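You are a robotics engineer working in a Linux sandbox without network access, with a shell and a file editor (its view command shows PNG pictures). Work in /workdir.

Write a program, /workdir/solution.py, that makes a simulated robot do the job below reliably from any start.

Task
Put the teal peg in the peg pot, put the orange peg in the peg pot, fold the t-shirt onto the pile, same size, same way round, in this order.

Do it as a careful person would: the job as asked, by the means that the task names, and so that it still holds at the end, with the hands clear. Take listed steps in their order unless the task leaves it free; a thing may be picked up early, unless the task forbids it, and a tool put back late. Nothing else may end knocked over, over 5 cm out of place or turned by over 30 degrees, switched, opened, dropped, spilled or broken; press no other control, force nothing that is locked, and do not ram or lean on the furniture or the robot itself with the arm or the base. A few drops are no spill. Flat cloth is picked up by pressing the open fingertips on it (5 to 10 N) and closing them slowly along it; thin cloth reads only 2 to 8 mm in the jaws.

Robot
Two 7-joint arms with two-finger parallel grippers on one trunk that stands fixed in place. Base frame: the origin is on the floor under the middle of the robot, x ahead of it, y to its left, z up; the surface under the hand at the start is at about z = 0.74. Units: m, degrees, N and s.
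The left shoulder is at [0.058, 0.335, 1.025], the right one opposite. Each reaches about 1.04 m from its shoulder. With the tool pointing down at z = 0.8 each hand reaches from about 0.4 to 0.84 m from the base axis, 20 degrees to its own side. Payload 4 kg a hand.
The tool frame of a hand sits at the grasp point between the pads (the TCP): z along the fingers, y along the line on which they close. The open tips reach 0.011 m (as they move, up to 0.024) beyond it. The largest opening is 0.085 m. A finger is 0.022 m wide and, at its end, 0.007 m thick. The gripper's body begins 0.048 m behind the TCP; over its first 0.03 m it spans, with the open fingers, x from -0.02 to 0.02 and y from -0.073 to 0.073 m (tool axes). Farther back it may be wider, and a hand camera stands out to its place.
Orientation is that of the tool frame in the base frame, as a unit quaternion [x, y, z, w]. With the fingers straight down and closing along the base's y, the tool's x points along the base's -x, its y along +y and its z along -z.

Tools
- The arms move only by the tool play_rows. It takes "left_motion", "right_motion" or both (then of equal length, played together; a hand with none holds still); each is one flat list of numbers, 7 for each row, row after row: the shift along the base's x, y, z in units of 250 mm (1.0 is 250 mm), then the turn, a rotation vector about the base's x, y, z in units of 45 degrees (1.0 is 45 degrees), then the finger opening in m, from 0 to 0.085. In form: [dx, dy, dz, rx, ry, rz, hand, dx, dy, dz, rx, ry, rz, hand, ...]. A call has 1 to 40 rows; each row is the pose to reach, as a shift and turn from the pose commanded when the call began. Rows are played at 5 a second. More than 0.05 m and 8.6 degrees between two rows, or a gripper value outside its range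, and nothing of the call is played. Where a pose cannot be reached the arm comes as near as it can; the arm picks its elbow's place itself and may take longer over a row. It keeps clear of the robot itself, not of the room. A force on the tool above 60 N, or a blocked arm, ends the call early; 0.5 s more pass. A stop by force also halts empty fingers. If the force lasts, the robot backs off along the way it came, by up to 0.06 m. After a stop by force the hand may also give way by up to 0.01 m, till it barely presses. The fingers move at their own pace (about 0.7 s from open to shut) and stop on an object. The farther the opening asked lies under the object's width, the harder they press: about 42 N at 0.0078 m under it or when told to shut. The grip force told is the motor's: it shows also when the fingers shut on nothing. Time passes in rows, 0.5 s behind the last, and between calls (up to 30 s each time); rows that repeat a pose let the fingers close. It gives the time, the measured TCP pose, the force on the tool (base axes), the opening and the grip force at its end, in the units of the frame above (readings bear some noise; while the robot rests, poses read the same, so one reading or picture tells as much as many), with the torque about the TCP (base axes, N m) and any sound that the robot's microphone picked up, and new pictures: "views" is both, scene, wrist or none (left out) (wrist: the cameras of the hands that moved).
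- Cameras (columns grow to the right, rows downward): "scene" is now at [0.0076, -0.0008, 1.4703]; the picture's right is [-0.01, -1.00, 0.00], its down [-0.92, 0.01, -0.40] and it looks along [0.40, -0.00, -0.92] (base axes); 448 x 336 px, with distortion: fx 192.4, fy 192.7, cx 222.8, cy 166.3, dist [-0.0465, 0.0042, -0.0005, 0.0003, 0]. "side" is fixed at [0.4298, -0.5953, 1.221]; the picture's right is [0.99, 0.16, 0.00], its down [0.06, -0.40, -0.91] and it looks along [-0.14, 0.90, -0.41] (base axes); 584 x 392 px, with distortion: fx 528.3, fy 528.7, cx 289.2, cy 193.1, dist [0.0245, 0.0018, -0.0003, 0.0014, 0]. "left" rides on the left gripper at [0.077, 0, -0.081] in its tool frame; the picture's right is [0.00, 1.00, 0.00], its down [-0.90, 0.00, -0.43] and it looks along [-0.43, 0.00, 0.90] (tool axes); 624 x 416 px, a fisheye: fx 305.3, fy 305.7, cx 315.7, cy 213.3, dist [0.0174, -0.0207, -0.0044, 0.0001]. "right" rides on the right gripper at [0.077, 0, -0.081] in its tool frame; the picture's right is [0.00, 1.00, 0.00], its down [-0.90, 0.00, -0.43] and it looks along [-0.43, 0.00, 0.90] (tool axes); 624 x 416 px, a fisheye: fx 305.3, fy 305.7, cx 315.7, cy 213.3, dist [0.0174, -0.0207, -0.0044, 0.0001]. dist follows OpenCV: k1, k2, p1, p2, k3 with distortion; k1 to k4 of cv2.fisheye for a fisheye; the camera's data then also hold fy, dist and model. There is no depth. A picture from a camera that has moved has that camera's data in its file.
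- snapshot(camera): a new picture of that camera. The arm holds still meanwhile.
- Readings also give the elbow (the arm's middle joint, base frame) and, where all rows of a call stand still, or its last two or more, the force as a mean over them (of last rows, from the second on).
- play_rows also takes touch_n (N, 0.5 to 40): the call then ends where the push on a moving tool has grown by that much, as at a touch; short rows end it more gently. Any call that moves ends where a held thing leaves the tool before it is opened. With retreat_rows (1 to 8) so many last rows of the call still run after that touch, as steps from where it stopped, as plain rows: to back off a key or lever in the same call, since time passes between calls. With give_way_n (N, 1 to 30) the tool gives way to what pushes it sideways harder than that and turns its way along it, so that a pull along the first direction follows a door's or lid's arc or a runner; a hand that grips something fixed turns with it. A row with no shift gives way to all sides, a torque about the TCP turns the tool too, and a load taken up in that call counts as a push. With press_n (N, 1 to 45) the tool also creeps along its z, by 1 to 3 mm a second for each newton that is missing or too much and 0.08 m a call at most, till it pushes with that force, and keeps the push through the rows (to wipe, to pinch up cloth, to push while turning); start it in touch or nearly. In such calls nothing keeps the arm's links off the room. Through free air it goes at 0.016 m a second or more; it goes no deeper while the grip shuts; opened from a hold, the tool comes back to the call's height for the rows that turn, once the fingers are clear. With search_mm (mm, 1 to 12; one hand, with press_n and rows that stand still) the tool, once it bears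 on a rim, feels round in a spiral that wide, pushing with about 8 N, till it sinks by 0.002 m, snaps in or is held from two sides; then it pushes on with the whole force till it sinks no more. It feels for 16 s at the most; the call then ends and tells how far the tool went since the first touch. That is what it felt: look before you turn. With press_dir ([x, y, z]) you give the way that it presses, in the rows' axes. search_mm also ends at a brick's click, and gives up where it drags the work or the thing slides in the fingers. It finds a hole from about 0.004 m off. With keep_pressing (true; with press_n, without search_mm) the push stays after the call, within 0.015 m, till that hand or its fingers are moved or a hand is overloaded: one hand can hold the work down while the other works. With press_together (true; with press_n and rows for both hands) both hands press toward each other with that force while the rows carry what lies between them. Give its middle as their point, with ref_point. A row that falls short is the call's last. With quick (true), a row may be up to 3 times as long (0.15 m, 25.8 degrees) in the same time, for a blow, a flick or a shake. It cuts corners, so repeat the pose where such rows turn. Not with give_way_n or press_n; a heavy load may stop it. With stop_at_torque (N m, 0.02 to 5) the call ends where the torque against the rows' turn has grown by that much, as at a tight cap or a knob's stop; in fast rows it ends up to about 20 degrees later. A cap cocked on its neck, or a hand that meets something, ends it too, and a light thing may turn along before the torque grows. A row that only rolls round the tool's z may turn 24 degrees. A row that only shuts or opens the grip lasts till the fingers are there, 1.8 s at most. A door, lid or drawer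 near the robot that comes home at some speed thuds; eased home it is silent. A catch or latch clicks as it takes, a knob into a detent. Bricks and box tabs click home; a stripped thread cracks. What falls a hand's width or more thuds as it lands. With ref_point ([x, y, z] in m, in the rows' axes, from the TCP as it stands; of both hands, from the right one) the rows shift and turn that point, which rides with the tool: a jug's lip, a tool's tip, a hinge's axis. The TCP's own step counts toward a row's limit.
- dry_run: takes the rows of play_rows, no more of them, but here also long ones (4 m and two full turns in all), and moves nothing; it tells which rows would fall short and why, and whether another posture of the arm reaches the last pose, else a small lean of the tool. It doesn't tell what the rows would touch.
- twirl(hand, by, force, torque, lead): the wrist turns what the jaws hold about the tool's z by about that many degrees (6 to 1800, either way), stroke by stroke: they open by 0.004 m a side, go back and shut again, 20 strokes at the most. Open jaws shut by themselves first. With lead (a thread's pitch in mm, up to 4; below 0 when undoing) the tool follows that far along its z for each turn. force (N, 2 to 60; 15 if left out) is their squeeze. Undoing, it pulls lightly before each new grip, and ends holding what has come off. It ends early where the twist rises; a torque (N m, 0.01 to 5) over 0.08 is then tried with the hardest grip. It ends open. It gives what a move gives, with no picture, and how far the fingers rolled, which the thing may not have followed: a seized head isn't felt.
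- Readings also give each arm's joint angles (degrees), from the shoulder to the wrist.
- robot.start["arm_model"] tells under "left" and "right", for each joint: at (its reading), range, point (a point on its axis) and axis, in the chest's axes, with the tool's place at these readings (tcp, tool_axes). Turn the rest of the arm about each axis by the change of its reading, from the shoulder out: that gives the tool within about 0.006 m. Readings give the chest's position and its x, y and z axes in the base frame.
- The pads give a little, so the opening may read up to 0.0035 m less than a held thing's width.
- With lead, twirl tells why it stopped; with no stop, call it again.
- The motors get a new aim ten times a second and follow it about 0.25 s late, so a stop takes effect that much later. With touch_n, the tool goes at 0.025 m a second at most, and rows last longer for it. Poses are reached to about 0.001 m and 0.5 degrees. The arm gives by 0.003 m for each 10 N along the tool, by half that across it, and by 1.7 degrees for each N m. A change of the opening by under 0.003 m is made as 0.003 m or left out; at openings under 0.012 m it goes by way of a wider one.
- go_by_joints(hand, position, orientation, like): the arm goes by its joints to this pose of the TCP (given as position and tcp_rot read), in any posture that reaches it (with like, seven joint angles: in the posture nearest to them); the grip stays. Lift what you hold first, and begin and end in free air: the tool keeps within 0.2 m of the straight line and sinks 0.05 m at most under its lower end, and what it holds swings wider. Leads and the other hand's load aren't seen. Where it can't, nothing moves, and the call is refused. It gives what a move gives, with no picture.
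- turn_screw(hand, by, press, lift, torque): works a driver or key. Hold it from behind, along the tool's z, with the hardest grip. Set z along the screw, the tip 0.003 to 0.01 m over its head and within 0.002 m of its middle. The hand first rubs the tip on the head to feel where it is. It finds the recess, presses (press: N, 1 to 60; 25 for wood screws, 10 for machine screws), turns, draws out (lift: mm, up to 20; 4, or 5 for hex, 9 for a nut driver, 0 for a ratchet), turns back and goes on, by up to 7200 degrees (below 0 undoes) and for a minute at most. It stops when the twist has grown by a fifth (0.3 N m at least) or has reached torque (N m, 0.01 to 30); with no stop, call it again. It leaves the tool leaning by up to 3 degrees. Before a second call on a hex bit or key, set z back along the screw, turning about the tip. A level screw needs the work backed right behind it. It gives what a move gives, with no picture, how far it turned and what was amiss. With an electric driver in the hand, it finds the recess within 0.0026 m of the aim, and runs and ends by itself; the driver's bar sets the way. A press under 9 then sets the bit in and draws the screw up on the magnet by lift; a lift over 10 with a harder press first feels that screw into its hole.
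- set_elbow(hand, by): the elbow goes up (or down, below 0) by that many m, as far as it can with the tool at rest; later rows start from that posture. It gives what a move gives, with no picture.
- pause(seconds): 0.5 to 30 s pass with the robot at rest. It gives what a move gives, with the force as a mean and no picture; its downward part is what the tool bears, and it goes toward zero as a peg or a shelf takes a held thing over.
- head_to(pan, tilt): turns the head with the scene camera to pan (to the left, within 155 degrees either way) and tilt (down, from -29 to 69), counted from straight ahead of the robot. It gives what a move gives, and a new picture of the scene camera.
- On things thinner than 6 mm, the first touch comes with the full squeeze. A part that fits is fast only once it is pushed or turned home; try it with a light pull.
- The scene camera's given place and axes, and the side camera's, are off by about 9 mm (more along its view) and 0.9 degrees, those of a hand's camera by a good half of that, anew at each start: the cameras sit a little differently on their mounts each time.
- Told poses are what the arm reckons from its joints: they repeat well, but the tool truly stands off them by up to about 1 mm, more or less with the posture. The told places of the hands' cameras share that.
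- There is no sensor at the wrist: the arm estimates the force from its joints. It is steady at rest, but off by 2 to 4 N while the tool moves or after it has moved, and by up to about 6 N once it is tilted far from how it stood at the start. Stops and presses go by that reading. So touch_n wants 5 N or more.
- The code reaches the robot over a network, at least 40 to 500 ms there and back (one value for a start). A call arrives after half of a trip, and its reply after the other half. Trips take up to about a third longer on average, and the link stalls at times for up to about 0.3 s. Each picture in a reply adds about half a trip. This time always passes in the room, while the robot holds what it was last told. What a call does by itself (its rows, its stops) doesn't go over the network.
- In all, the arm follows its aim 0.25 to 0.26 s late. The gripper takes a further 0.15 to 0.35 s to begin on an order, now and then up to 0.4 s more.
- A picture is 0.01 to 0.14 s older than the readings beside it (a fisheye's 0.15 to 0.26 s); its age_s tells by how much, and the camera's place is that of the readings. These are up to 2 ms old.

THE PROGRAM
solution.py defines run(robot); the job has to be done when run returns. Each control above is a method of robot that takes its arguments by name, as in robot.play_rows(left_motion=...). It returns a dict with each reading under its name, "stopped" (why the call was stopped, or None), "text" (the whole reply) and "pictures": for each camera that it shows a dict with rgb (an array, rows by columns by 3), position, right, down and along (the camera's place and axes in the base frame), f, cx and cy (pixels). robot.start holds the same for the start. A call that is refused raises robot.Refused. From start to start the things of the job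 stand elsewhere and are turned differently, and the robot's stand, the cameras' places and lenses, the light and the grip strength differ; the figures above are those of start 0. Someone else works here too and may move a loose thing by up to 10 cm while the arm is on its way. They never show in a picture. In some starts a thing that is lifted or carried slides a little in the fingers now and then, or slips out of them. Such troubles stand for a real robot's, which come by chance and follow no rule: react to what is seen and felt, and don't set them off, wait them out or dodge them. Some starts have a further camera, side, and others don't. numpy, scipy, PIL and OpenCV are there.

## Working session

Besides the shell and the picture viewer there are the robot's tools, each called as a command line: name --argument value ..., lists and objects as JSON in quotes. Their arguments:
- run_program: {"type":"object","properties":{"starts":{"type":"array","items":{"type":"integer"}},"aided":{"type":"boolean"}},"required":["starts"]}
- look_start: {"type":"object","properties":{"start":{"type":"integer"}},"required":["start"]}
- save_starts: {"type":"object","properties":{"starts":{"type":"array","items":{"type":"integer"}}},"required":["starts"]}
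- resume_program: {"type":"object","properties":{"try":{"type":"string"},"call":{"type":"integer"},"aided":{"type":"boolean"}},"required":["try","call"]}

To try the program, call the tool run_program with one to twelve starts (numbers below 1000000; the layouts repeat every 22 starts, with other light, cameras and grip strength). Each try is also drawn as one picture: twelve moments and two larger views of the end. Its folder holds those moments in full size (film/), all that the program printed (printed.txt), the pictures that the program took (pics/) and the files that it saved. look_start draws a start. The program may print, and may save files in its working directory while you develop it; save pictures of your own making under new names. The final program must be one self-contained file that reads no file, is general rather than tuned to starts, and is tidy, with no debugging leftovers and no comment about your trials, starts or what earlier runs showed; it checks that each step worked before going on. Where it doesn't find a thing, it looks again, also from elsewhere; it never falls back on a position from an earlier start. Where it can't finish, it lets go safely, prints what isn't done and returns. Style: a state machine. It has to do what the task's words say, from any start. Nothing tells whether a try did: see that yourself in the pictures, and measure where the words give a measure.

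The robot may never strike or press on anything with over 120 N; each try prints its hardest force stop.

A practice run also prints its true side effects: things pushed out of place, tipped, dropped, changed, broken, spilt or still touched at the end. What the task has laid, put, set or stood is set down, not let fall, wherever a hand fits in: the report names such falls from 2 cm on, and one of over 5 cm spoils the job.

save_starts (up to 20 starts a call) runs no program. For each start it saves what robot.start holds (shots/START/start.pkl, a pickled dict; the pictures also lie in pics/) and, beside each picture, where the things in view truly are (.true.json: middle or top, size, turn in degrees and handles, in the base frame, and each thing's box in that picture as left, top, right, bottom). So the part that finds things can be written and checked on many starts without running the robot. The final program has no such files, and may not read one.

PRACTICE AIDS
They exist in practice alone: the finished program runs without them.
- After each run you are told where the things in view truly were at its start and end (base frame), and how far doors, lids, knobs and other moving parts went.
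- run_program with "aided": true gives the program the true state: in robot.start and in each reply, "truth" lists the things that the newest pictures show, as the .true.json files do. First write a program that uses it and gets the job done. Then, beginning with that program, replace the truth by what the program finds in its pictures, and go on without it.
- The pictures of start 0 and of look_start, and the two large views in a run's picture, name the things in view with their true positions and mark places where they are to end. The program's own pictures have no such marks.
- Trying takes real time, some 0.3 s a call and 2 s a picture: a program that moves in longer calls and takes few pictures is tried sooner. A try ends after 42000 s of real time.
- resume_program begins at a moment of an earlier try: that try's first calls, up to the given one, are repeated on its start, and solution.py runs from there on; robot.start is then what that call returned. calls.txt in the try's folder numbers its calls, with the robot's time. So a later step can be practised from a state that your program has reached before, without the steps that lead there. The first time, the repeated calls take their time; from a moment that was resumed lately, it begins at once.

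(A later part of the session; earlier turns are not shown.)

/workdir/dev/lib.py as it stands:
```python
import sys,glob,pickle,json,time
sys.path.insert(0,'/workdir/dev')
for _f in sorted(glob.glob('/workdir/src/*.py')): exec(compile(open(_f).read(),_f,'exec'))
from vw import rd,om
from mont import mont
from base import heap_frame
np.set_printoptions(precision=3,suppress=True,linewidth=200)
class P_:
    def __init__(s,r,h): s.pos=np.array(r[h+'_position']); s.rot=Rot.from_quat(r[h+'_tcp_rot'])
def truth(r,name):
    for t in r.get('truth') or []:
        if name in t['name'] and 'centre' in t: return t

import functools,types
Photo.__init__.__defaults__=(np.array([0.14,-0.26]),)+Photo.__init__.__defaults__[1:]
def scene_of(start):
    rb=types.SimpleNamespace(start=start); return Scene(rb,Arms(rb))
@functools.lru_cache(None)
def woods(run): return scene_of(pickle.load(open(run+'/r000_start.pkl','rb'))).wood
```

View /workdir/runs/031_start237/film.png

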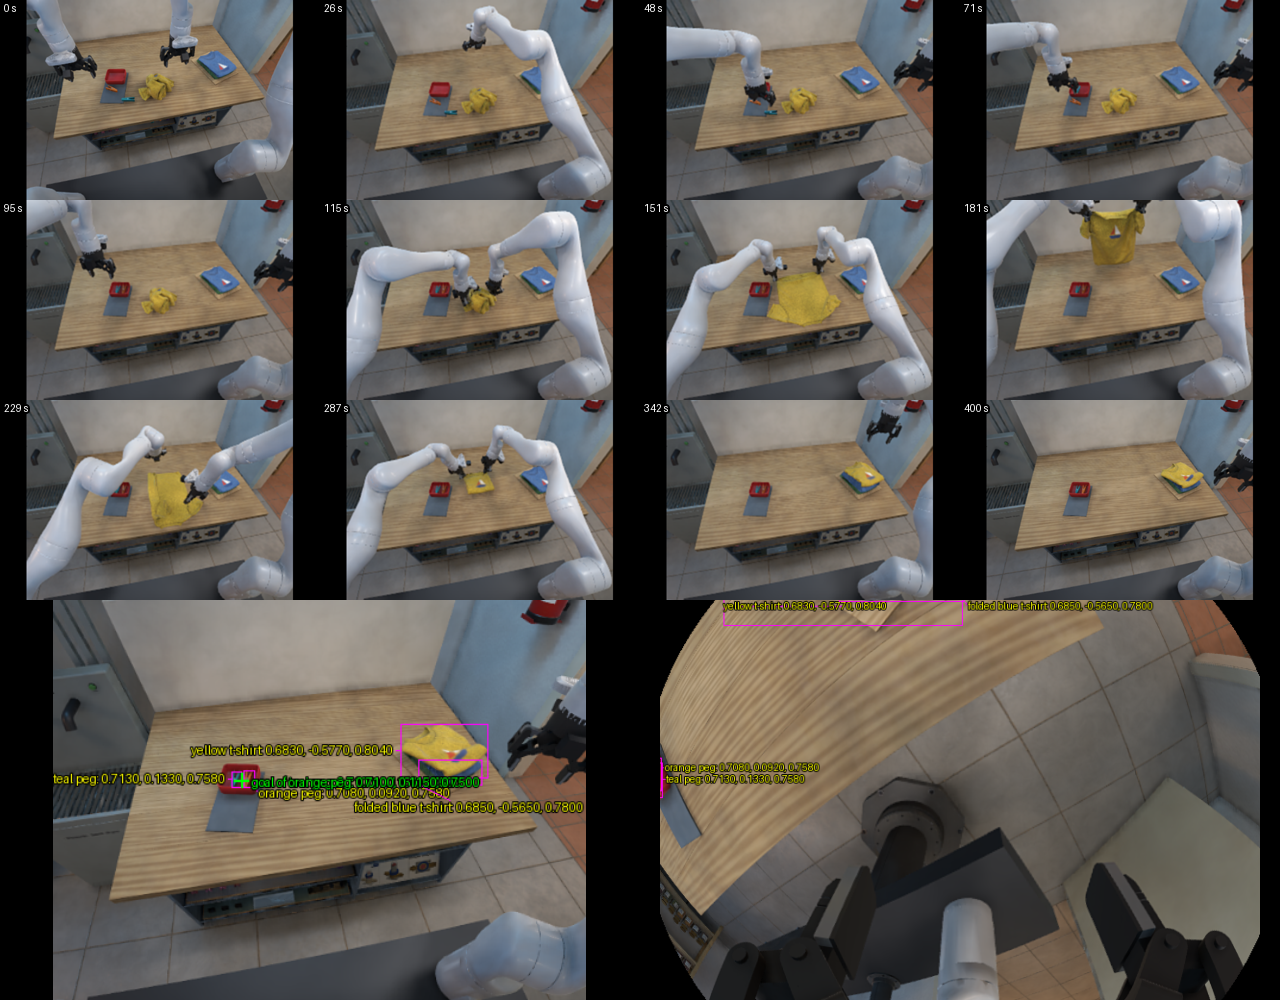

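```bash
cd /workdir && ls runs | sed 's/_start.*//' | uniq -c | tail -12; for b in 024 025 026 027 028 029; do L=$(ls -d runs/${b}_start* 2>/dev/null | sed 's/.*start//' | tr '\n' ','); [ -n "$L" ] && (python dev/ev.py $b "[$L]" 4 2>/dev/null > tmp/ev_$b.txt &) ; done; sleep 200; for b in 024 025 026 027 028 029; do echo == $b; cat tmp/ev_$b.txt | sed 's/looks.*size/size/' ; done
```

```text
      1 018
     12 019
      1 020
      1 021
     12 022
     12 023
     12 024
     10 025
      1 027
     12 028
     12 029
     12 031
== 024
== 025
224 size [223, 174] overhang back/collar [6, 1] right/left [1, -7] fill 0.87
225 size [219, 189] overhang back/collar [0, 1] right/left [1, 9] fill 0.88
226 size [229, 175] overhang back/collar [13, -2] right/left [-6, 2] fill 0.84
227 size [219, 184] overhang back/collar [-7, 11] right/left [3, 1] fill 0.8
228 size [218, 182] overhang back/collar [-3, 4] right/left [3, -1] fill 0.87
229 size [234, 183] overhang back/collar [3, 14] right/left [10, -8] fill 0.85
230 size [233, 187] overhang back/collar [0, 15] right/left [14, -9] fill 0.83
231 size [215, 172] overhang back/collar [12, -14] right/left [-22, 14] fill 0.88
231 size [211, 179] overhang back/collar [8, -15] right/left [-3, 4] fill 0.87
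232 size [231, 204] overhang back/collar [5, 7] right/left [20, 5] fill 0.85
233 size [217, 176] overhang back/collar [-8, 8] right/left [-7, 3] fill 0.9
== 026
== 027
== 028
383 size [220, 185] overhang back/collar [-7, 10] right/left [-2, 7] fill 0.85
384 size [222, 190] overhang back/collar [11, -5] right/left [1, 9] fill 0.85
386 size [234, 195] overhang back/collar [5, 11] right/left [24, -8] fill 0.84
386 size [231, 206] overhang back/collar [6, 8] right/left [21, 5] fill 0.85
389 size [227, 190] overhang back/collar [7, 4] right/left [-2, 12] fill 0.84
391 size [215, 189] overhang back/collar [4, -6] right/left [-1, 11] fill 0.86
395 size [182, 172] overhang back/collar [-11, -25] right/left [-14, 7] fill 0.83
405 size [229, 177] overhang back/collar [7, 5] right/left [5, -6] fill 0.84
406 size [237, 178] overhang back/collar [6, 14] right/left [-2, 0] fill 0.84
408 size [221, 177] overhang back/collar [6, -3] right/left [-11, 9] fill 0.88
411 size [227, 181] overhang back/collar [9, 0] right/left [-3, 3] fill 0.85
413 size [234, 174] overhang back/collar [6, 10] right/left [-16, 11] fill 0.86
417 size [211, 179] overhang back/collar [-3, -3] right/left [-4, 5] fill 0.83
== 029
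440 size [220, 185] overhang back/collar [-2, 6] right/left [-5, 10] fill 0.87
442 size [218, 188] overhang back/collar [-2, 2] right/left [7, 3] fill 0.88
443 size [219, 180] overhang back/collar [2, 1] right/left [1, 0] fill 0.86
447 size [212, 172] overhang back/collar [-6, 1] right/left [-10, 3] fill 0.76
449 size [210, 181] overhang back/collar [-3, -4] right/left [-2, 4] fill 0.75
450 size [225, 184] overhang back/collar [3, 5] right/left [3, 1] fill 0.85
452 size [226, 195] overhang back/collar [7, 1] right/left [23, -7] fill 0.82
452 size [230, 187] overhang back/collar [8, 4] right/left [13, -4] fill 0.83
453 size [214, 202] overhang back/collar [2, -6] right/left [6, 17] fill 0.86cat: tmp/ev_026.txt: No such file or directory
```

```bash
cd /workdir && tail -5 tmp/ev_029.txt; ls old; grep -n "PILE_TOP" old/*.py | grep -i "around_edge\|scoop\|nudge" | head -20; head -30 dev/nudge.py; cat dev/build.sh; wc -l dev/dbg.py dev/exp.py; cat dev/dbg.py
```

```text
449 looks 6 pile [217, 179] size [210, 181] overhang back/collar [-3, -4] right/left [-2, 4] fill 0.75
450 looks 6 pile [217, 180] size [225, 184] overhang back/collar [3, 5] right/left [3, 1] fill 0.85
452 looks 6 pile [218, 179] size [226, 195] overhang back/collar [7, 1] right/left [23, -7] fill 0.82
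452 looks 6 pile [218, 179] size [230, 187] overhang back/collar [8, 4] right/left [13, -4] fill 0.83
453 looks 6 pile [217, 179] size [214, 202] overhang back/collar [2, -6] right/left [6, 17] fill 0.86
foot_014.py
solution_017.py
solution_024.py
solution_031.py
src_009
src_012
src_013
src_014
src_016
src_017
src_019
src_022
src_023
src_024
src_028
src_029
src_031
src_1
old/solution_017.py:1282:        self.handling.pinch({hand: self.handling.around_edge(hand, edge, PILE_TOP + 0.003)}, least=ALL_LAYERS)
old/solution_024.py:1320:        self.handling.pinch({hand: self.handling.around_edge(hand, edge, PILE_TOP + 0.003)}, wanted=ALL_LAYERS)
old/solution_031.py:1359:        self.handling.pinch({hand: self.handling.around_edge(hand, edge, PILE_TOP + 0.003)}, wanted=ALL_LAYERS)
import sys; sys.path.insert(0,'/workdir/dev')
from looks import *
import re
src=open('/workdir/dev/final.py').read(); exec(src[src.index('def boxes'):src.index('for n in eval')].replace('def boxes','res=.001;half=.16\ndef boxes'))
ims=[];lab=[]
for n in eval(sys.argv[2]):
    run=f'/workdir/runs/{sys.argv[1]}_start{n}'; pile=boxes(run)
    for f in sorted(glob.glob(f'{run}/r*_straighten.pkl')+glob.glob(f'{run}/r*_nudge.pkl')):
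        r=pickle.load(open(f,'rb'))
        if 'right' not in r['pictures']: continue
        phs=photos(run,r); o=find_shirt(phs,pile.centre,PILE_TOP+.012); b=o.box(pile.frame.angle); t=truth(r,'yellow')
        print(n,os.path.basename(f)[:10],'size',np.round([b.length,b.width],3),'off',pile.frame.local(b.centre).round(3),'fill',round(o.area/b.length/b.width,2),'top',t and t['top_z'],'true',t and pile.frame.local(np.array(t['corners'])[:,:2]).round(3).tolist(),t and t.get('size'))
        im=view(phs,pile.frame,.803); cv2.polylines(im,[px(np.array([[1,1],[1,-1],[-1,-1],[-1,1]])*[.1145,.0945])],True,(255,0,0),1); ims.append(im); lab.append(f'{n} {os.path.basename(f)[:10]}')
cv2.imwrite('/workdir/tmp/a.png',mont(ims,int(sys.argv[3]),lab))
cd /workdir; cat src/*.py dev/foot.py dev/var.py > solution.py
  26 dev/dbg.py
  63 dev/exp.py
  89 total


import time, os, re, sys, pickle
T0 = time.time()
def start_no():
    return int(re.search(r"start(\d+)", os.getcwd()).group(1))
def thing(r, name):
    for t in r.get("truth", []) or []:
        if name in t["name"] and 'top' not in t: return t
def heap_frame(s):
    c = np.array(s['centre']); d = np.array(s['own_corners'][3]) - s['own_corners'][2]
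    a = np.degrees(np.arctan2(d[1], d[0])) - 95.8
    R = Rot.from_euler('z', a, degrees=True)
    return (lambda x, y, z: np.array([c[0], c[1], 0]) + R.apply([x, y, z])), a
NOTE = [0]
def note(r, tag):
    s = thing(r, 'yellow')
    if 'time_s' in r:
        print(f"[+{time.time()-T0:.0f}] {tag} t", r["time_s"], "stop", r["stopped"], *[f"| {h[0]} {r[h+'_position']} F{r[h+'_wrist_force']} w{r[h+'_gripper_width']} g{r[h+'_grasp_force']}" for h in HANDS])
    for l in r['text'].split('\n'):
        if 'reach' in l or 'sound' in l or 'short' in l or 'clear' in l: print('     !', l)
    if s and r.get('pictures'): print('      own', s['own_corners'], 'neck', s['neck'], 'open', s['lies_open'], 'top', s['top_z'])
    if r.get('pictures'):
        NOTE[0] += 1
        pickle.dump(r, open(f'r{NOTE[0]:02d}_{tag.replace(" ","_")}.pkl', 'wb'))
    sys.stdout.flush()
```

```bash
cd /workdir && for n in 452 460; do echo "=== $n"; awk '/== stack/{p=1} p' runs/029_start$n/log.txt | cut -c1-330; done; grep -l "== straighten" runs/*/log.txt | while read f; do c=$(grep -c "== straighten" $f); [ $c -gt 1 ] && echo $f $c; done
```

```text
=== 452
== stack
96 [+4630] stack rest<make_way_for play_rows n15 t286.2  | l [0.351, 0.519, 1.06] F[0.3, -0.4, -0.1] w0.0848 j[-52, 7, -21, 97, 2, 76, -2]
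97 [+4640] stack look<close_in play_rows n12 t289.3  | r [0.717, -0.502, 1.056] F[0.2, 0.0, -0.7] w0.0852 j[-22, 48, -25, 35, 20, 87, -6]
      TRUE own [[0.888, -0.057, 0.754], [0.892, -0.103, 0.754], [0.802, -0.047, 0.752], [0.798, -0.116, 0.755]] neck [0.9, -0.082, 0.745] open 0.24 top 0.782 corners [[0.7, -0.018, 0.762], [0.704, -0.172, 0.754], [0.917, -0.151, 0.761], [0.888, 0.004, 0.743]]
    search pile {'origin': [0.7845, -0.5208], 'angle': 7.7} 0.217 0.18
98 [+4656] stack pinch<pinch play_rows n18 t295.3  | l [0.748, -0.011, 0.796] F[1.5, -1.7, 0.8] w0.05 j[21, 70, -20, 36, 22, 62, -67] | r [0.845, -0.171, 0.798] F[-0.7, -0.9, 0.1] w0.0496 j[-9, 74, -42, 42, 20, 49, 26]
99 [+4721] stack pinch<pinch play_rows n2 t297.2  | l [0.749, -0.011, 0.767] F[1.5, -0.8, 2.6] w0.05 j[22, 74, -20, 32, 21, 64, -66] | r [0.845, -0.171, 0.768] F[-1.7, -1.3, 0.2] w0.05 j[-9, 76, -42, 42, 20, 46, 27]
100 [+4857] stack pinch<pinch play_rows n10 t299.9  | l [0.762, -0.027, 0.768] F[-0.8, 2.4, 10.3] w0.0084 j[16, 70, -25, 48, 23, 44, -68] | r [0.836, -0.157, 0.768] F[-0.3, -3.3, 7.0] w0.008 j[-10, 83, -49, 30, 14, 59, 35]
    PINCH {'tag': 'stack', 'call': 98, 'hands': {'left': ([0.754, -0.0132, 0.7426], 213.3, 0.05, 0.0084), 'right': ([0.8527, -0.1614, 0.7471], 213.3, 0.05, 0.008)}}
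    SHORT 0.04 30 left
101 [+5050] stack carry<carry play_rows n18 t305.1  | l [0.709, -0.415, 0.921] F[0.7, 0.0, 0.3] w0.0044 j[43, 75, -18, 33, 18, 6, -86] | r [0.786, -0.545, 0.932] F[0.9, -0.3, 1.5] w0.0044 j[-35, 68, -48, 27, 21, 78, 52]
102 [+5168] stack carry<carry play_rows n7 t308.0  | l [0.707, -0.416, 0.809] F[1.6, 1.0, 2.5] w0.0048 j[44, 86, -16, 31, 16, -5, -85] | r [0.787, -0.547, 0.826] F[-0.1, -1.3, 4.9] w0.0044 j[-36, 74, -46, 33, 21, 68, 54]
103 [+5258] stack release<carry_over play_rows n6 t310.4  | l [0.674, -0.367, 0.873] F[1.3, 0.6, 0.1] w0.0296 j[44, 69, -6, 59, 14, -16, -92]
104 [+5313] stack carry<carry play_rows n6 t312.4  | r [0.801, -0.579, 0.825] F[-0.9, 1.1, 4.8] w0.0044 j[-39, 76, -48, 31, 19, 65, 59]
105 [+5377] stack release<pull play_rows n6 t314.9  | r [0.823, -0.631, 0.87] F[-0.9, -1.0, 0.0] w0.0304 j[-42, 75, -49, 30, 18, 60, 64]
== straighten
106 [+5390] straighten rest<make_way_for play_rows n25 t320.8  | l [0.35, 0.52, 1.059] F[0.3, -0.1, 0.4] w0.0852 j[-93, 22, -81, 96, 21, 81, -23]
107 [+5397] straighten unwind<rest go_by_joints n0 t325.3  | l [0.35, 0.52, 1.059] F[0.4, -0.8, -0.1] w0.0852 j[-37, 6, -4, 98, 0, 76, 0] | r [0.824, -0.631, 0.87] F[-0.8, 1.3, -1.0] w0.0304 j[-42, 75, -49, 30, 18, 60, 64]
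108 [+5405] straighten look<on_pile play_rows n12 t329.2  | r [0.715, -0.503, 1.075] F[1.6, -1.7, 0.6] w0.0852 j[-22, 49, -28, 31, 23, 91, -6]
      TRUE own [[0.851, -0.489, 0.799], [0.865, -0.546, 0.798], [0.776, -0.488, 0.803], [0.78, -0.57, 0.803]] neck [0.886, -0.537, 0.792] open 0.27 top 0.833 corners [[0.69, -0.456, 0.802], [0.693, -0.626, 0.808], [0.892, -0.609, 0.784], [0.842, -0.425, 0.792]]
    SHIFT [-0.0022, 0.016]
109 [+5415] straighten pinch<pinch play_rows n6 t331.3  | r [0.771, -0.454, 0.85] F[0.4, 0.4, -0.2] w0.0504 j[-12, 68, -25, 31, 33, 81, 6]
110 [+5431] straighten pinch<pinch play_rows n2 t332.4  | r [0.771, -0.453, 0.82] F[-1.6, -1.9, 0.9] w0.0504 j[-12, 69, -25, 34, 33, 77, 5]
111 [+5497] straighten pinch<pinch play_rows n10 t335.1  | r [0.776, -0.47, 0.82] F[1.3, 3.9, 9.0] w0.0068 j[-7, 68, -18, 39, 40, 72, -2]
    PINCH {'tag': 'straighten', 'call': 109, 'hands': {'right': ([0.7724, -0.4579, 0.7958], 187.7, 0.05, 0.0068)}}
112 [+5537] straighten carry<carry play_rows n6 t337.0  | r [0.771, -0.445, 0.821] F[-0.3, -0.2, 3.0] w0.004 j[2, 69, -10, 41, 46, 75, -12]
113 [+5572] straighten release<pull play_rows n6 t339.4  | r [0.762, -0.385, 0.88] F[1.9, 0.4, 1.4] w0.03 j[7, 66, -12, 38, 46, 83, -12]
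== straighten
114 [+5577] straighten look<on_pile play_rows n9 t341.9  | r [0.715, -0.503, 1.076] F[1.9, -0.4, 1.9] w0.0852 j[-22, 48, -26, 32, 21, 90, -6]
      TRUE own [[0.85, -0.481, 0.799], [0.865, -0.539, 0.798], [0.776, -0.483, 0.799], [0.779, -0.562, 0.803]] neck [0.888, -0.529, 0.792] open 0.26 top 0.831 corners [[0.688, -0.447, 0.797], [0.691, -0.618, 0.809], [0.893, -0.603, 0.792], [0.876, -0.453, 0.798]]
    STACKED True
== finish
115 [+5581] finish rest<make_way_for play_rows n10 t344.8  | r [0.349, -0.519, 1.06] F[-1.7, -0.5, 0.0] w0.0852 j[-59, 7, -29, 98, 4, 76, -2]
116 [+5587] finish look<close_in play_rows n14 t349.1  | l [0.707, 0.172, 0.96] F[0.7, 0.2, -0.6] w0.0852 j[10, 55, -13, 36, 11, 88, -3]
      TRUE own [[0.85, -0.481, 0.799], [0.865, -0.539, 0.798], [0.776, -0.483, 0.799], [0.779, -0.562, 0.803]] neck [0.888, -0.529, 0.792] open 0.26 top 0.831 corners [[0.688, -0.447, 0.797], [0.691, -0.618, 0.809], [0.893, -0.603, 0.792], [0.876, -0.453, 0.798]]
    search pot {'origin': [0.7435, 0.1628], 'angle': 73.7} 0.12 0.1
117 [+5592] finish rest<finish play_rows n13 t352.5  | l [0.348, 0.52, 1.061] F[1.5, 0.7, 0.0] w0.0852 j[-32, 5, 2, 98, 0, 76, 2] | r [0.35, -0.52, 1.06] F[0.0, -0.8, 1.0] w0.0852 j[-59, 7, -29, 97, 4, 76, -3]
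=== 460
== stack
93 [+4554] stack unwind<rest go_by_joints n0 t264.2  | l [0.35, 0.519, 1.06] F[0.6, 1.3, -0.7] w0.0853 j[-33, 6, 0, 98, 0, 76, 1] | r [0.713, -0.204, 1.017] F[-0.1, -0.3, 0.9] w0.0832 j[8, 50, -11, 36, 9, 89, -100]
94 [+4557] stack rest<make_way_for play_rows n2 t265.2  | l [0.35, 0.521, 1.06] F[0.0, 1.0, -0.9] w0.0853 j[-33, 6, 0, 98, 0, 76, 1]
95 [+4567] stack look<close_in play_rows n11 t268.1  | r [0.666, -0.521, 1.063] F[-0.3, 0.0, 0.1] w0.0832 j[-24, 48, -23, 33, 18, 97, -6]
      TRUE own [[0.842, -0.043, 0.759], [0.838, -0.076, 0.753], [0.733, -0.062, 0.751], [0.723, -0.028, 0.752]] neck [0.855, -0.063, 0.765] open 0.25 top 0.786 corners [[0.646, -0.002, 0.757], [0.663, -0.162, 0.752], [0.855, -0.144, 0.752], [0.84, 0.012, 0.763]]
    search pile {'origin': [0.6982, -0.5295], 'angle': -15.1} 0.217 0.179
96 [+4590] stack pinch<pinch play_rows n17 t273.1  | l [0.7, -0.007, 0.796] F[-0.6, 0.7, -0.4] w0.0504 j[24, 64, -6, 46, 2, 61, -65] | r [0.803, -0.151, 0.798] F[-0.5, -1.3, 1.5] w0.05 j[-7, 72, -40, 44, 19, 55, 27]
97 [+4623] stack pinch<pinch play_rows n2 t274.1  | l [0.702, -0.008, 0.769] F[0.0, 1.9, 2.8] w0.0504 j[24, 66, -6, 47, 1, 58, -65] | r [0.804, -0.151, 0.768] F[0.3, -0.8, 1.6] w0.05 j[-7, 74, -39, 44, 19, 52, 28]
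98 [+4773] stack pinch<pinch play_rows n10 t276.6  | l [0.716, -0.023, 0.77] F[-0.2, 3.0, 9.5] w0.0071 j[19, 62, -11, 60, -1, 37, -60] | r [0.793, -0.137, 0.769] F[0.6, -2.4, 9.5] w0.0044 j[-7, 81, -45, 32, 13, 65, 34]
99 [+4855] stack pinch<pinch play_rows n4 t278.0  | r [0.801, -0.148, 0.784] F[-1.5, -1.5, 0.5] w0.0548 j[-6, 73, -39, 44, 18, 54, 27]
100 [+4900] stack pinch<pinch play_rows n2 t279.0  | r [0.8, -0.147, 0.768] F[-0.4, -0.6, 2.3] w0.0548 j[-6, 74, -39, 45, 18, 52, 27]
101 [+5036] stack pinch<pinch play_rows n11 t281.7  | r [0.79, -0.131, 0.769] F[1.9, -3.8, 9.0] w0.0076 j[-7, 80, -45, 34, 13, 64, 34]
    PINCH {'tag': 'stack', 'call': 96, 'hands': {'left': ([0.703, -0.011, 0.7415], 218.5, 0.05, 0.0071), 'right': ([0.8058, -0.1383, 0.746], 218.5, 0.055, 0.0076)}}
    SHORT 0.016 30 left
102 [+5226] stack carry<carry play_rows n21 t286.8  | l [0.673, -0.434, 0.92] F[-0.6, 1.2, -2.7] w0.0063 j[37, 79, -38, 31, -4, 13, -32] | r [0.699, -0.575, 0.932] F[0.3, -0.9, 0.2] w0.0071 j[-44, 66, -44, 32, 9, 87, 34]
103 [+5299] stack carry<carry play_rows n7 t288.7  | l [0.674, -0.434, 0.813] F[0.0, 1.8, 2.1] w0.0063 j[34, 94, -63, 31, 3, 2, -11] | r [0.701, -0.576, 0.825] F[-0.8, -2.3, 5.1] w0.0071 j[-42, 76, -44, 30, 12, 84, 37]
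104 [+5368] stack release<carry_over play_rows n6 t290.9  | l [0.66, -0.374, 0.871] F[1.9, 2.1, -0.6] w0.0304 j[24, 82, -56, 55, -2, -7, -14]
105 [+5411] stack carry<carry play_rows n5 t292.5  | r [0.7, -0.59, 0.823] F[-1.7, -1.1, 2.7] w0.0071 j[-45, 76, -44, 31, 11, 82, 39]
106 [+5453] stack release<pull play_rows n6 t294.6  | r [0.701, -0.648, 0.879] F[-0.9, -1.7, 0.5] w0.03 j[-48, 73, -45, 28, 10, 82, 43]
== straighten
107 [+5465] straighten rest<make_way_for play_rows n25 t301.0  | l [0.351, 0.52, 1.06] F[0.1, 0.8, -0.1] w0.0827 j[-54, 7, -24, 97, 3, 76, -3]
108 [+5471] straighten look<on_pile play_rows n9 t303.5  | r [0.658, -0.516, 1.082] F[-0.4, -0.3, 1.2] w0.0853 j[-26, 45, -29, 37, 21, 96, -8]
      TRUE own [[0.782, -0.508, 0.799], [0.77, -0.55, 0.804], [0.685, -0.497, 0.799], [0.688, -0.471, 0.809]] neck [0.791, -0.532, 0.797] open 0.23 top 0.837 corners [[0.584, -0.558, 0.806], [0.792, -0.587, 0.815], [0.799, -0.458, 0.803], [0.632, -0.421, 0.808]]
    SHIFT [-0.0044, -0.0164]
109 [+5474] straighten pinch<pinch play_rows n6 t305.4  | r [0.677, -0.592, 0.851] F[0.1, -0.8, 0.9] w0.05 j[-36, 65, -31, 39, 18, 81, 3]
110 [+5486] straighten pinch<pinch play_rows n2 t306.3  | r [0.677, -0.592, 0.82] F[-0.1, -0.4, 1.2] w0.0504 j[-36, 67, -31, 42, 18, 77, 3]
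111 [+5543] straighten pinch<pinch play_rows n10 t308.9  | r [0.683, -0.576, 0.82] F[-1.2, -4.8, 10.1] w0.0063 j[-40, 70, -36, 38, 12, 80, 8]
    PINCH {'tag': 'straighten', 'call': 109, 'hands': {'right': ([0.6777, -0.5878, 0.7955], 164.9, 0.05, 0.0063)}}
112 [+5586] straighten carry<carry play_rows n6 t310.6  | r [0.674, -0.601, 0.822] F[-1.6, -1.3, 2.1] w0.0061 j[-46, 77, -41, 29, 6, 87, 16]
113 [+5626] straighten release<pull play_rows n6 t313.0  | r [0.655, -0.657, 0.88] F[-0.8, -2.0, -0.2] w0.03 j[-51, 73, -43, 29, 7, 89, 19]
== straighten
114 [+5633] straighten look<on_pile play_rows n8 t315.4  | r [0.658, -0.517, 1.082] F[-0.3, -0.3, 0.2] w0.0853 j[-27, 45, -31, 37, 23, 96, -8]
      TRUE own [[0.778, -0.52, 0.797], [0.765, -0.568, 0.8], [0.677, -0.511, 0.799], [0.677, -0.484, 0.808]] neck [0.787, -0.552, 0.795] open 0.24 top 0.833 corners [[0.585, -0.587, 0.8], [0.755, -0.627, 0.816], [0.79, -0.455, 0.791], [0.62, -0.436, 0.814]]
    STACKED True
== finish
115 [+5637] finish rest<make_way_for play_rows n8 t317.8  | r [0.349, -0.52, 1.06] F[-0.4, -0.5, 1.1] w0.0853 j[-63, 8, -33, 97, 4, 76, -4]
116 [+5643] finish look<close_in play_rows n14 t322.0  | l [0.694, 0.178, 0.962] F[-0.3, 0.2, -0.4] w0.0827 j[5, 56, -31, 36, 25, 92, -9]
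      TRUE own [[0.778, -0.52, 0.797], [0.765, -0.568, 0.8], [0.677, -0.511, 0.799], [0.677, -0.484, 0.808]] neck [0.787, -0.552, 0.795] open 0.24 top 0.833 corners [[0.585, -0.587, 0.8], [0.755, -0.627, 0.816], [0.79, -0.455, 0.791], [0.62, -0.436, 0.814]]
    search pot {'origin': [0.725, 0.1711], 'angle': 73.7} 0.12 0.101
117 [+5648] finish rest<finish play_rows n12 t325.8  | l [0.351, 0.52, 1.06] F[0.1, 1.1, -0.8] w0.0827 j[-54, 7, -23, 97, 3, 76, -2] | r [0.35, -0.519, 1.06] F[-1.6, -0.7, 0.3] w0.0853 j[-63, 8, -33, 97, 4, 77, -4]
runs/016_start100/log.txt 2
runs/019_start210/log.txt 3
runs/019_start319/log.txt 2
runs/022_start337/log.txt 2
runs/022_start340/log.txt 2
runs/022_start342/log.txt 2
runs/023_start363/log.txt 2
runs/028_start386/log.txt 2
runs/029_start452/log.txt 2
runs/029_start460/log.txt 2
```

```bash
cd /workdir && ls -d runs/0{17,18,20,21,27}_* ; for d in runs/0{20,21,27}_*; do echo $d; ls $d | head -8 | tr '\n' ' '; head -3 $d/calls.txt; tail -2 $d/calls.txt; head -c 600 $d/printed.txt; ls -l --time-style=full-iso $d/solution.py $d/film.png; done; cat dev/fakeres.py | head -20; cat dev/var.py; cat dev/foot.py
```

```text
runs/017_start200
runs/017_start201
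runs/017_start202
runs/017_start203
runs/017_start204
runs/017_start205
runs/017_start206
runs/017_start207
runs/017_start208
runs/017_start209
runs/017_start210
runs/017_start211
runs/018_start14
runs/020_start210
runs/021_start210
runs/027_start228
runs/020_start210
calls.txt film film.png log.txt pics printed.txt r000_start.pkl solution.py 1 8.0 s go_by_joints
2 16.0 s go_by_joints
3 17.1 s play_rows
86 263.1 s play_rows
87 267.8 s play_rows
init__
    self.scene = Scene(robot, self.arms)
                 ~~~~~^^^^^^^^^^^^^^^^^^
  File "solution.py", line 706, in __init__
    self.wood = {camera: Photo(robot.start["pictures"][camera]).commonest_tint(table)
                               ~~~~~~~~~~~~~~~~~~~~~~~^^^^^^^^
KeyError: 'scene'

-rw-r--r-- 1 agent agent 1500550 1970-01-01 00:00:00.000000000 +0000 runs/020_start210/film.png
-rw-r--r-- 1 agent agent   80598 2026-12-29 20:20:35.662232521 +0000 runs/020_start210/solution.py
runs/021_start210
calls.txt film film.png log.txt offsets.pkl pics printed.txt r000_start.pkl 1 8.0 s go_by_joints
2 16.0 s go_by_joints
3 17.1 s play_rows
99 291.1 s snapshot
100 297.3 s play_rows
Stuck: end of test
-rw-r--r-- 1 agent agent 1084056 1970-01-01 00:00:00.000000000 +0000 runs/021_start210/film.png
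-rw-r--r-- 1 agent agent   80661 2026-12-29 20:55:12.621079370 +0000 runs/021_start210/solution.py
runs/027_start228
calls.txt film film.png log.txt offsets.pkl pics printed.txt r002_survey.pkl 1 8.4 s go_by_joints
2 16.3 s go_by_joints
3 17.5 s play_rows
36 87.0 s play_rows
37 89.5 s play_rows
Not done: the t-shirt isn't folded neatly on the pile
-rw-r--r-- 1 agent agent 1468846 1970-01-01 00:00:00.000000000 +0000 runs/027_start228/film.png
-rw-r--r-- 1 agent agent   81742 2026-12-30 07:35:01.369789455 +0000 runs/027_start228/solution.py
# offline check of a resumed run: fakeres.py N
import sys,os; sys.path.insert(0,'/workdir/dev')
from fake2 import *
import types,glob
n=int(sys.argv[1]); os.makedirs(f'/workdir/tmp/x_start{n}',exist_ok=True); os.chdir(f'/workdir/tmp/x_start{n}')
m=types.ModuleType('sol'); sys.modules['sol']=m; G=m.__dict__; exec(compile(open('/workdir/solution.py').read(),'sol','exec'),G); G['SNAP']=False
b,c,st=G['RESUME'][n]; r=pickle.load(open(glob.glob(f'/workdir/runs/{b}_start{n}/r{c:03d}_*.pkl')[0],'rb'))
R=Fake(n%22); R.start0=R.start
for h in H: R.q[h]=np.radians(r[h+'_joint angles']); R.cmd[h]=(np.array(r[h+'_position']),Rot.from_quat(r[h+'_tcp_rot']))
first=R.start; rend=R.render
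def render(c):
    R.start=first; return rend(c)
R.render=render; R.start=r; R.snapshot=lambda camera:R.reply([]); R.tag='x'
s=[t for t in r['truth'] if 'yellow' in t['name']][0]; R.cloth=np.array(s['corners'])[:,:2]
def released(T):
    if len(T)==2: mm=(T['left']+T['right'])[:2]/2; d=T['left']-T['right']; a=np.degrees(np.arctan2(d[1],d[0]))-90; R.cloth=rect(mm+u(a)*.085,a,.229,.19)
    else: R.cloth=rect(*R.W['pile'],.229,.19); R.cz=.797
R.released=released
G['run'](R)
print({k:(round(v,3),R.info['x',k]) for k,v in R.stat['x'].items()})
SNAP = False
RESUME = {}
NUDGES = []
FORCE = False
VAR = {}


# ---- development harness
import time, os, re, sys, pickle, traceback
T0 = time.time()
N = int(re.search(r"start(\d+)", os.getcwd()).group(1))
LOG = open('log.txt', 'w')
TAG = ['init']; CNT = [0]
def log(*a):
    print(*a, file=LOG, flush=True)
class Spy:
    def __init__(s, robot):
        s.r = robot; s.start = robot.start; s.Refused = robot.Refused
    def __getattr__(s, name):
        f = getattr(s.r, name)
        def g(**k):
            CNT[0] += 1
            try: r = f(**k)
            except s.Refused as e:
                log(CNT[0], TAG[0], name, 'REFUSED', e); raise
            n = max([len(k[m]) // 7 for m in ('left_motion', 'right_motion') if m in k], default=0)
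            who = sys._getframe(1); chain = []
            while who and len(chain) < 6:
                chain.append(who.f_code.co_name); who = who.f_back
            chain = [c for c in chain if c not in ('play', 'move', 'g', 'run', '<lambda>', 'w')][:2]
            if 'left_position' in r:
                log(f"{CNT[0]} [+{time.time()-T0:.0f}] {TAG[0]} {'<'.join(chain)} {name} n{n} t{r['time_s']} {r['stopped'] or ''}",
                    *[f"| {h[0]} {np.round(r[h+'_position'],3).tolist()} F{r[h+'_wrist_force']} w{r[h+'_gripper_width']} j{np.round(r[h+'_joint angles']).astype(int).tolist()}" for h in HANDS if name != 'play_rows' or h + '_motion' in k])
            for l in r['text'].split('\n'):
                if not re.match(r'(time_s|left_|right_|left joints|right joints|chest|head pan)', l): log('     !', l[:300])
            if r.get('pictures'):
                for t in r.get('truth') or []:
                    if 'yellow' in t['name'] and 'own_corners' in t: log('      TRUE own', t['own_corners'], 'neck', t['neck'], 'open', t['lies_open'], 'top', t['top_z'], 'corners', t['corners']); break
                pickle.dump(r, open(f'r{CNT[0]:03d}_{TAG[0]}.pkl', 'wb'))
            return r
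        return g
def _wrap_state(name):
    f = getattr(Job, name)
    def w(self):
        TAG[0] = name; log('==', name); return f(self)
    w.__name__ = name; setattr(Job, name, w)
for _n, _v in list(vars(Job).items()):
    if callable(_v) and hasattr(_v, '__code__') and _v.__code__.co_argcount == 1 and _n not in ('run', 'not_done', 'first_ready'): _wrap_state(_n)
_smooth = Job.smooth_out
def smooth_out(self):
    r = _smooth(self)
    return self.free_shoulders if FORCE and not self.visits[self.free_shoulders] else r
Job.smooth_out = smooth_out
_recover = Job.recover
def recover(self, state):
    log('== RECOVER', traceback.format_exc().split('\n')[-6:-2]); return _recover(self, state)
Job.recover = recover
_carry = Handling.carry
def carry(self, *a, **k):
    _carry(self, *a, **k)
    if TAG[0].startswith('fold'): log('    AFTER carry'); self.arms.robot.snapshot(camera='side' if 'side' in self.arms.robot.start['pictures'] else 'scene')
Handling.carry = carry
_pinch = Handling.pinch
def pinch(self, grips, *a, **k):
    c = CNT[0] + 1; ok = _pinch(self, grips, *a, **k)
    log('    PINCH', dict(tag=TAG[0], call=c, hands={h: (p.tips.round(4).tolist(), round(float(p.yaw), 1), float(p.grip), float(self.arms.width(h))) for h, p in ((h, g.pose) for h, g in ok.items())}))
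    if TAG[0] == 'fold_across': log('    AFTER pinch'); self.arms.robot.snapshot(camera='side' if 'side' in self.arms.robot.start['pictures'] else 'scene')
    return ok
Handling.pinch = pinch
_flight = Transfer.flight
def flight(self):
    log('    SHORT', round(float(self.shortfall), 3), self.skew, self.behind); return _flight(self)
Transfer.flight = flight
_creep = Transfer.creep
def creep(self):
    v = _creep(self); log('    CREEP', round(float(v), 4)); return v
Transfer.creep = creep
_calibrate = Scene.calibrate
def calibrate(self, hand):
    _calibrate(self, hand); log('    CAL', hand, np.round(self.offset[hand], 4).tolist(), round(float(self.clarity[hand]), 2))
Scene.calibrate = calibrate
_shift = Stacking.shift
def shift(self, outline, by):
    log('    SHIFT', np.round(by, 4).tolist()); return _shift(self, outline, by)
Stacking.shift = shift
_finish = Job.finish
def finish(self):
    log('    STACKED', self.stacked)
    while NUDGES:
        TAG[0] = 'nudge'; pile = self.scene.pile
        outline = find_shirt(self.scene.photos, pile.centre, PILE_TOP + 0.012)
        self.stacking.shift(outline, pile.frame.point(*NUDGES.pop(0)) - pile.centre); self.scene.on_pile()
    return _finish(self)
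Job.finish = finish
def _spy_result(cls, name):
    f = getattr(cls, name)
    def w(self, *a, **k):
        v = f(self, *a, **k)
        d = lambda fr: dict(origin=np.round(fr.origin, 4).tolist(), angle=round(float(fr.angle), 1))
        if isinstance(v, Frame): log('   ', name, d(v))
        elif isinstance(v, Box): log('   ', name, a[0], d(v.frame), round(v.length, 3), round(v.width, 3))
        elif isinstance(v, Spread): log('   ', name, d(v.frame), 'len', round(v.length, 3), 'area', round(v.outline.area, 4))
        pickle.dump({h: self.offset[h] for h in HANDS}, open('offsets.pkl', 'wb'))
        return v
    setattr(cls, name, w)
for _n in ('lane', 'search', 'spread'): _spy_result(Scene, _n)
def resume(robot, batch, call, state):
    d = f'/workdir/runs/{batch}_start{N}'
    first = pickle.load(open(d + '/r000_start.pkl', 'rb')); pickle.dump(first, open('r000_start.pkl', 'wb'))
    spy = Spy(robot); spy.start = {**first, **robot.start, 'pictures': first['pictures']}; CNT[0] = call
    job = Job(spy); scene = job.scene; spy.start = first; scene.wood = Job(spy).scene.wood; job.arms.reading = robot.start
    scene.offset = pickle.load(open(d + '/offsets.pkl', 'rb')); scene.clarity = both(lambda h: 1.0)
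    scene.table = find_table(Photo(first['pictures']['scene'], scene.wood['scene']))
    keep = {}
    for l in open(d + '/log.txt'):
        m = re.match(r'(\d+) \[', l)
        if m and int(m.group(1)) > call: break
        m = re.match(r' +(search \w+|spread) (\{.*\}) (?:len )?(\S+) (?:area )?(\S+)', l)
        if m: keep[m.group(1)] = l; f = eval(m.group(2)); keep[m.group(1), 0] = Box(Frame(np.array(f['origin']), f['angle']), float(m.group(3)), float(m.group(4)))
    for k, l in keep.items():
        if isinstance(k, str): log(l.rstrip())
    scene.pile, scene.pot = keep['search pile', 0], keep['search pot', 0]; scene.mat = scene.pot
    scene.roughly.update(pile=scene.pile.centre, pot=scene.pot.centre)
    b = keep['spread', 0]
    pickle.dump(robot.start, open(f'r{call:03d}_resumed.pkl', 'wb')); pickle.dump(scene.offset, open('offsets.pkl', 'wb'))
    if all(h in robot.start['pictures'] for h in HANDS):
        job.shirt = Spread(find_shirt([scene.photo(h) for h in HANDS], b.frame.point(b.length / 2, 0), CLOTH), b.frame)
        job.shirt = job.shirt.centred(*((0.52, 0.92) if 'side' in state or 'smooth' in state else (0.15, 0.8))) if state != 'fold_right_side' else job.shirt
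    job.survey = getattr(job, state)
    try: job.run()
    except Stuck as reason: print('Stuck:', reason)
_run = run
def run(robot):
    globals().update(VAR.get(N, {})); log(VAR.get(N, {}))
    try:
        if N in RESUME: return resume(robot, *RESUME[N])
        pickle.dump(robot.start, open('r000_start.pkl', 'wb'))
        _run(Spy(robot))
    except Exception:
        log(traceback.format_exc()); print(traceback.format_exc()[-300:])
```

```bash
cd /workdir && cut -c1-260 runs/021_start210/log.txt | head -40; echo ....; grep -n -A2 "^8[6-9] " runs/019_start210/log.txt | cut -c1-260; ls -l --time-style=full-iso runs/021_start210/log.txt runs/020_start210/log.txt runs/027_start228/log.txt; ls -ld --time-style=full-iso runs/022_start337/solution.py
```

```text
{}
    search pile {'origin': [0.7829, -0.518], 'angle': 7.8} 0.216 0.18
    search pot {'origin': [0.7402, 0.1595], 'angle': 72.9} 0.123 0.103
    search teal {'origin': [0.5179, 0.1639], 'angle': 36.0} 0.079 0.027
    search orange {'origin': [0.6029, 0.1182], 'angle': 82.2} 0.078 0.023
    spread {'origin': [0.4332, -0.1178], 'angle': 2.3} len 0.439 area 0.0698
== fold_across
88 [+46] fold_across pinch<pinch play_rows n25 t274.6  | l [0.459, -0.041, 0.794] F[0.1, 0.3, 0.4] w0.0389 j[13, 52, -43, 93, 38, 42, 20] | r [0.464, -0.188, 0.794] F[1.3, 0.4, 1.4] w0.0396 j[-3, 38, -20, 112, 0, 30, -101]
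89 [+63] fold_across pinch<pinch play_rows n2 t275.7  | l [0.46, -0.041, 0.768] F[-1.6, 0.6, 3.2] w0.0392 j[14, 54, -41, 94, 40, 38, 19] | r [0.465, -0.188, 0.766] F[0.0, 0.1, 7.6] w0.0396 j[-2, 42, -18, 112, 1, 25, -100]
90 [+141] fold_across pinch<pinch play_rows n2 t279.0  | l [0.461, -0.042, 0.769] F[1.8, 0.2, 9.0] w0.0025 j[14, 54, -41, 93, 40, 38, 19] | r [0.466, -0.188, 0.767] F[2.0, 0.7, 7.6] w0.004 j[-2, 42, -18, 113, 0, 24, -100]
    PINCH {'tag': 'fold_across', 'call': 88, 'hands': {'left': ([0.4591, -0.0459, 0.7397], 91.4, 0.04, 0.0025), 'right': ([0.4643, -0.1832, 0.7397], 91.4, 0.04, 0.004)}}
91 [+243] fold_across carry<carry play_rows n15 t283.6  | l [0.838, -0.027, 0.782] F[-0.2, -1.5, -0.1] w0.0025 j[10, 79, -46, 35, 40, 44, 58] | r [0.842, -0.18, 0.786] F[-1.6, 1.5, 0.6] w0.004 j[2, 73, -16, 32, 2, 59, -93]
92 [+260] fold_across release<fold_across play_rows n1 t284.5  | l [0.838, -0.027, 0.783] F[-0.1, -1.6, -0.1] w0.0025 j[10, 79, -46, 35, 40, 44, 58] | r [0.842, -0.18, 0.786] F[-1.5, 1.5, 0.6] w0.004 j[2, 73, -16, 32, 2, 59, -93]
      TRUE own [[0.852, -0.099, 0.754], [0.847, -0.117, 0.746], [0.778, -0.097, 0.756], [0.804, -0.163, 0.754]] neck [0.838, -0.103, 0.767] open 0.22 top 0.783 corners [[0.678, -0.025, 0.755], [0.677, -0.187, 0.748], [0.865, -0.178, 0.742], [0.854, -0.021, 0.7
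     ! taken
      TRUE own [[0.852, -0.099, 0.754], [0.847, -0.117, 0.746], [0.778, -0.097, 0.756], [0.804, -0.163, 0.754]] neck [0.838, -0.103, 0.767] open 0.22 top 0.783 corners [[0.678, -0.025, 0.755], [0.677, -0.187, 0.748], [0.865, -0.178, 0.742], [0.854, -0.021, 0.7
94 [+305] fold_across release<fold_across play_rows n1 t286.4  | l [0.838, -0.027, 0.788] F[0.5, -0.7, -1.6] w0.0302 j[10, 79, -46, 35, 39, 45, 58] | r [0.842, -0.18, 0.788] F[-0.7, 0.2, -0.2] w0.0299 j[2, 73, -16, 31, 2, 59, -93]
      TRUE own [[0.852, -0.1, 0.755], [0.847, -0.117, 0.747], [0.778, -0.097, 0.757], [0.802, -0.163, 0.756]] neck [0.84, -0.105, 0.772] open 0.22 top 0.789 corners [[0.677, -0.025, 0.753], [0.676, -0.187, 0.748], [0.864, -0.18, 0.753], [0.854, -0.022, 0.751]]
     ! taken
      TRUE own [[0.852, -0.1, 0.755], [0.847, -0.117, 0.747], [0.778, -0.097, 0.757], [0.802, -0.163, 0.756]] neck [0.84, -0.105, 0.772] open 0.22 top 0.789 corners [[0.677, -0.025, 0.753], [0.676, -0.187, 0.748], [0.864, -0.18, 0.753], [0.854, -0.022, 0.751]]
96 [+338] fold_across release<fold_across play_rows n2 t289.0  | l [0.885, -0.025, 0.786] F[1.0, 0.4, -2.3] w0.0302 j[9, 82, -47, 30, 40, 37, 62] | r [0.889, -0.18, 0.788] F[-1.7, 0.4, -1.2] w0.0299 j[1, 74, -17, 34, 0, 46, -91]
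      TRUE own [[0.852, -0.1, 0.754], [0.847, -0.117, 0.747], [0.778, -0.097, 0.756], [0.803, -0.164, 0.757]] neck [0.891, -0.101, 0.744] open 0.25 top 0.778 corners [[0.678, -0.025, 0.754], [0.677, -0.187, 0.748], [0.897, -0.167, 0.759], [0.881, -0.031, 0.744
     ! taken
      TRUE own [[0.852, -0.1, 0.754], [0.847, -0.117, 0.747], [0.778, -0.097, 0.756], [0.803, -0.164, 0.757]] neck [0.891, -0.101, 0.744] open 0.25 top 0.778 corners [[0.678, -0.025, 0.754], [0.677, -0.187, 0.748], [0.897, -0.167, 0.759], [0.881, -0.031, 0.743
98 [+353] fold_across release<fold_across play_rows n2 t290.6  | l [0.884, -0.024, 0.835] F[1.0, 0.4, -2.2] w0.0302 j[8, 78, -48, 35, 42, 37, 59] | r [0.888, -0.179, 0.838] F[-0.8, 0.4, -3.6] w0.0299 j[1, 70, -16, 33, 0, 51, -92]
      TRUE own [[0.852, -0.1, 0.754], [0.847, -0.117, 0.747], [0.778, -0.097, 0.756], [0.803, -0.164, 0.757]] neck [0.89, -0.102, 0.742] open 0.25 top 0.778 corners [[0.678, -0.025, 0.754], [0.677, -0.187, 0.748], [0.897, -0.169, 0.761], [0.881, -0.03, 0.743]]
     ! taken
      TRUE own [[0.852, -0.1, 0.754], [0.847, -0.117, 0.747], [0.778, -0.097, 0.756], [0.803, -0.164, 0.757]] neck [0.89, -0.102, 0.742] open 0.25 top 0.778 corners [[0.678, -0.025, 0.754], [0.677, -0.187, 0.748], [0.897, -0.169, 0.761], [0.881, -0.03, 0.743]]
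100 [+369] fold_across look<spread play_rows n27 t297.3  | l [0.703, 0.036, 1.013] F[-0.1, 0.3, -2.0] w0.0853 j[20, 52, -17, 33, 14, 83, -120] | r [0.723, -0.233, 1.016] F[-0.7, 0.2, -0.7] w0.0832 j[5, 49, -11, 38, 9, 86, -100]
      TRUE own [[0.852, -0.1, 0.754], [0.847, -0.117, 0.747], [0.778, -0.097, 0.756], [0.803, -0.164, 0.757]] neck [0.89, -0.102, 0.742] open 0.25 top 0.778 corners [[0.678, -0.025, 0.754], [0.677, -0.187, 0.748], [0.897, -0.169, 0.761], [0.881, -0.03, 0.743]]
    spread {'origin': [0.6689, -0.1096], 'angle': 1.4} len 0.237 area 0.0358
....
140:86 [+3295] fold_right_side fold_side<fold_right_side play_rows n8 t263.1  | l [0.516, -0.009, 0.864] F[0.3, -0.6, -2.1] w0.0302 j[18, 39, -30, 95, 32, 36, -25] | r [0.834, -0.109, 0.92] F[-0.2, 0.1, 1.4] w0.0299 j[12, 63, -23, 33, 28, 64, -24]
141:87 [+3309] fold_right_side look<spread play_rows n20 t267.8  | l [0.632, 0.021, 1.017] F[0.1, 0.0, -0.5] w0.0853 j[28, 48, -2, 38, 2, 90, -121] | r [0.659, -0.23, 1.017] F[-1.4, 0.6, 0.7] w0.0853 j[5, 44, -13, 46, 9, 90, -101]
142-      TRUE own [[0.862, -0.097, 0.756], [0.853, -0.115, 0.747], [0.559, -0.08, 0.765], [0.547, -0.168, 0.749]] neck [0.44, -0.109, 0.742] open 0.47 top 0.788 corners [[0.45, -0.03, 0.745], [0.447, -0.181, 0.744], [0.874, -0.18, 0.742], [0.861, -0.026, 0.75
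143-    spread {'origin': [0.4332, -0.1178], 'angle': 2.3} len 0.439 area 0.0698
--
145:88 [+3336] fold_across pinch<pinch play_rows n25 t274.3  | l [0.457, -0.041, 0.793] F[0.0, 0.6, -1.4] w0.0389 j[13, 52, -42, 93, 37, 41, 21] | r [0.466, -0.189, 0.794] F[-0.3, 0.9, 0.9] w0.0396 j[-3, 38, -20, 112, 0, 29, -101]
146:89 [+3358] fold_across pinch<pinch play_rows n2 t275.4  | l [0.459, -0.042, 0.767] F[-0.7, 2.1, 5.5] w0.0392 j[15, 54, -40, 94, 39, 37, 20] | r [0.466, -0.19, 0.765] F[-1.8, 0.7, 5.2] w0.0396 j[-2, 42, -18, 112, 1, 25, -100]
147-90 [+3468] fold_across pinch<pinch play_rows n2 t278.7  | l [0.46, -0.043, 0.769] F[1.1, 1.2, 9.0] w0.0022 j[15, 54, -40, 94, 39, 37, 19] | r [0.468, -0.19, 0.767] F[0.6, 0.1, 8.4] w0.0036 j[-3, 42, -18, 113, 0, 24, -100]
148-    PINCH {'tag': 'fold_across', 'call': 88, 'hands': {'left': ([0.4582, -0.047, 0.7397], 91.5, 0.04, 0.0022), 'right': ([0.4657, -0.1842, 0.7397], 91.5, 0.04, 0.0036)}}
-rw-r--r-- 1 agent agent  657 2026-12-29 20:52:09.306300968 +0000 runs/020_start210/log.txt
-rw-r--r-- 1 agent agent 5080 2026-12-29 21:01:22.626318076 +0000 runs/021_start210/log.txt
-rw-r--r-- 1 agent agent 6937 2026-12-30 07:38:36.631500228 +0000 runs/027_start228/log.txt
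-rw-r--r-- 1 agent agent 80332 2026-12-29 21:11:18.808395830 +0000 runs/022_start337/solution.py
```

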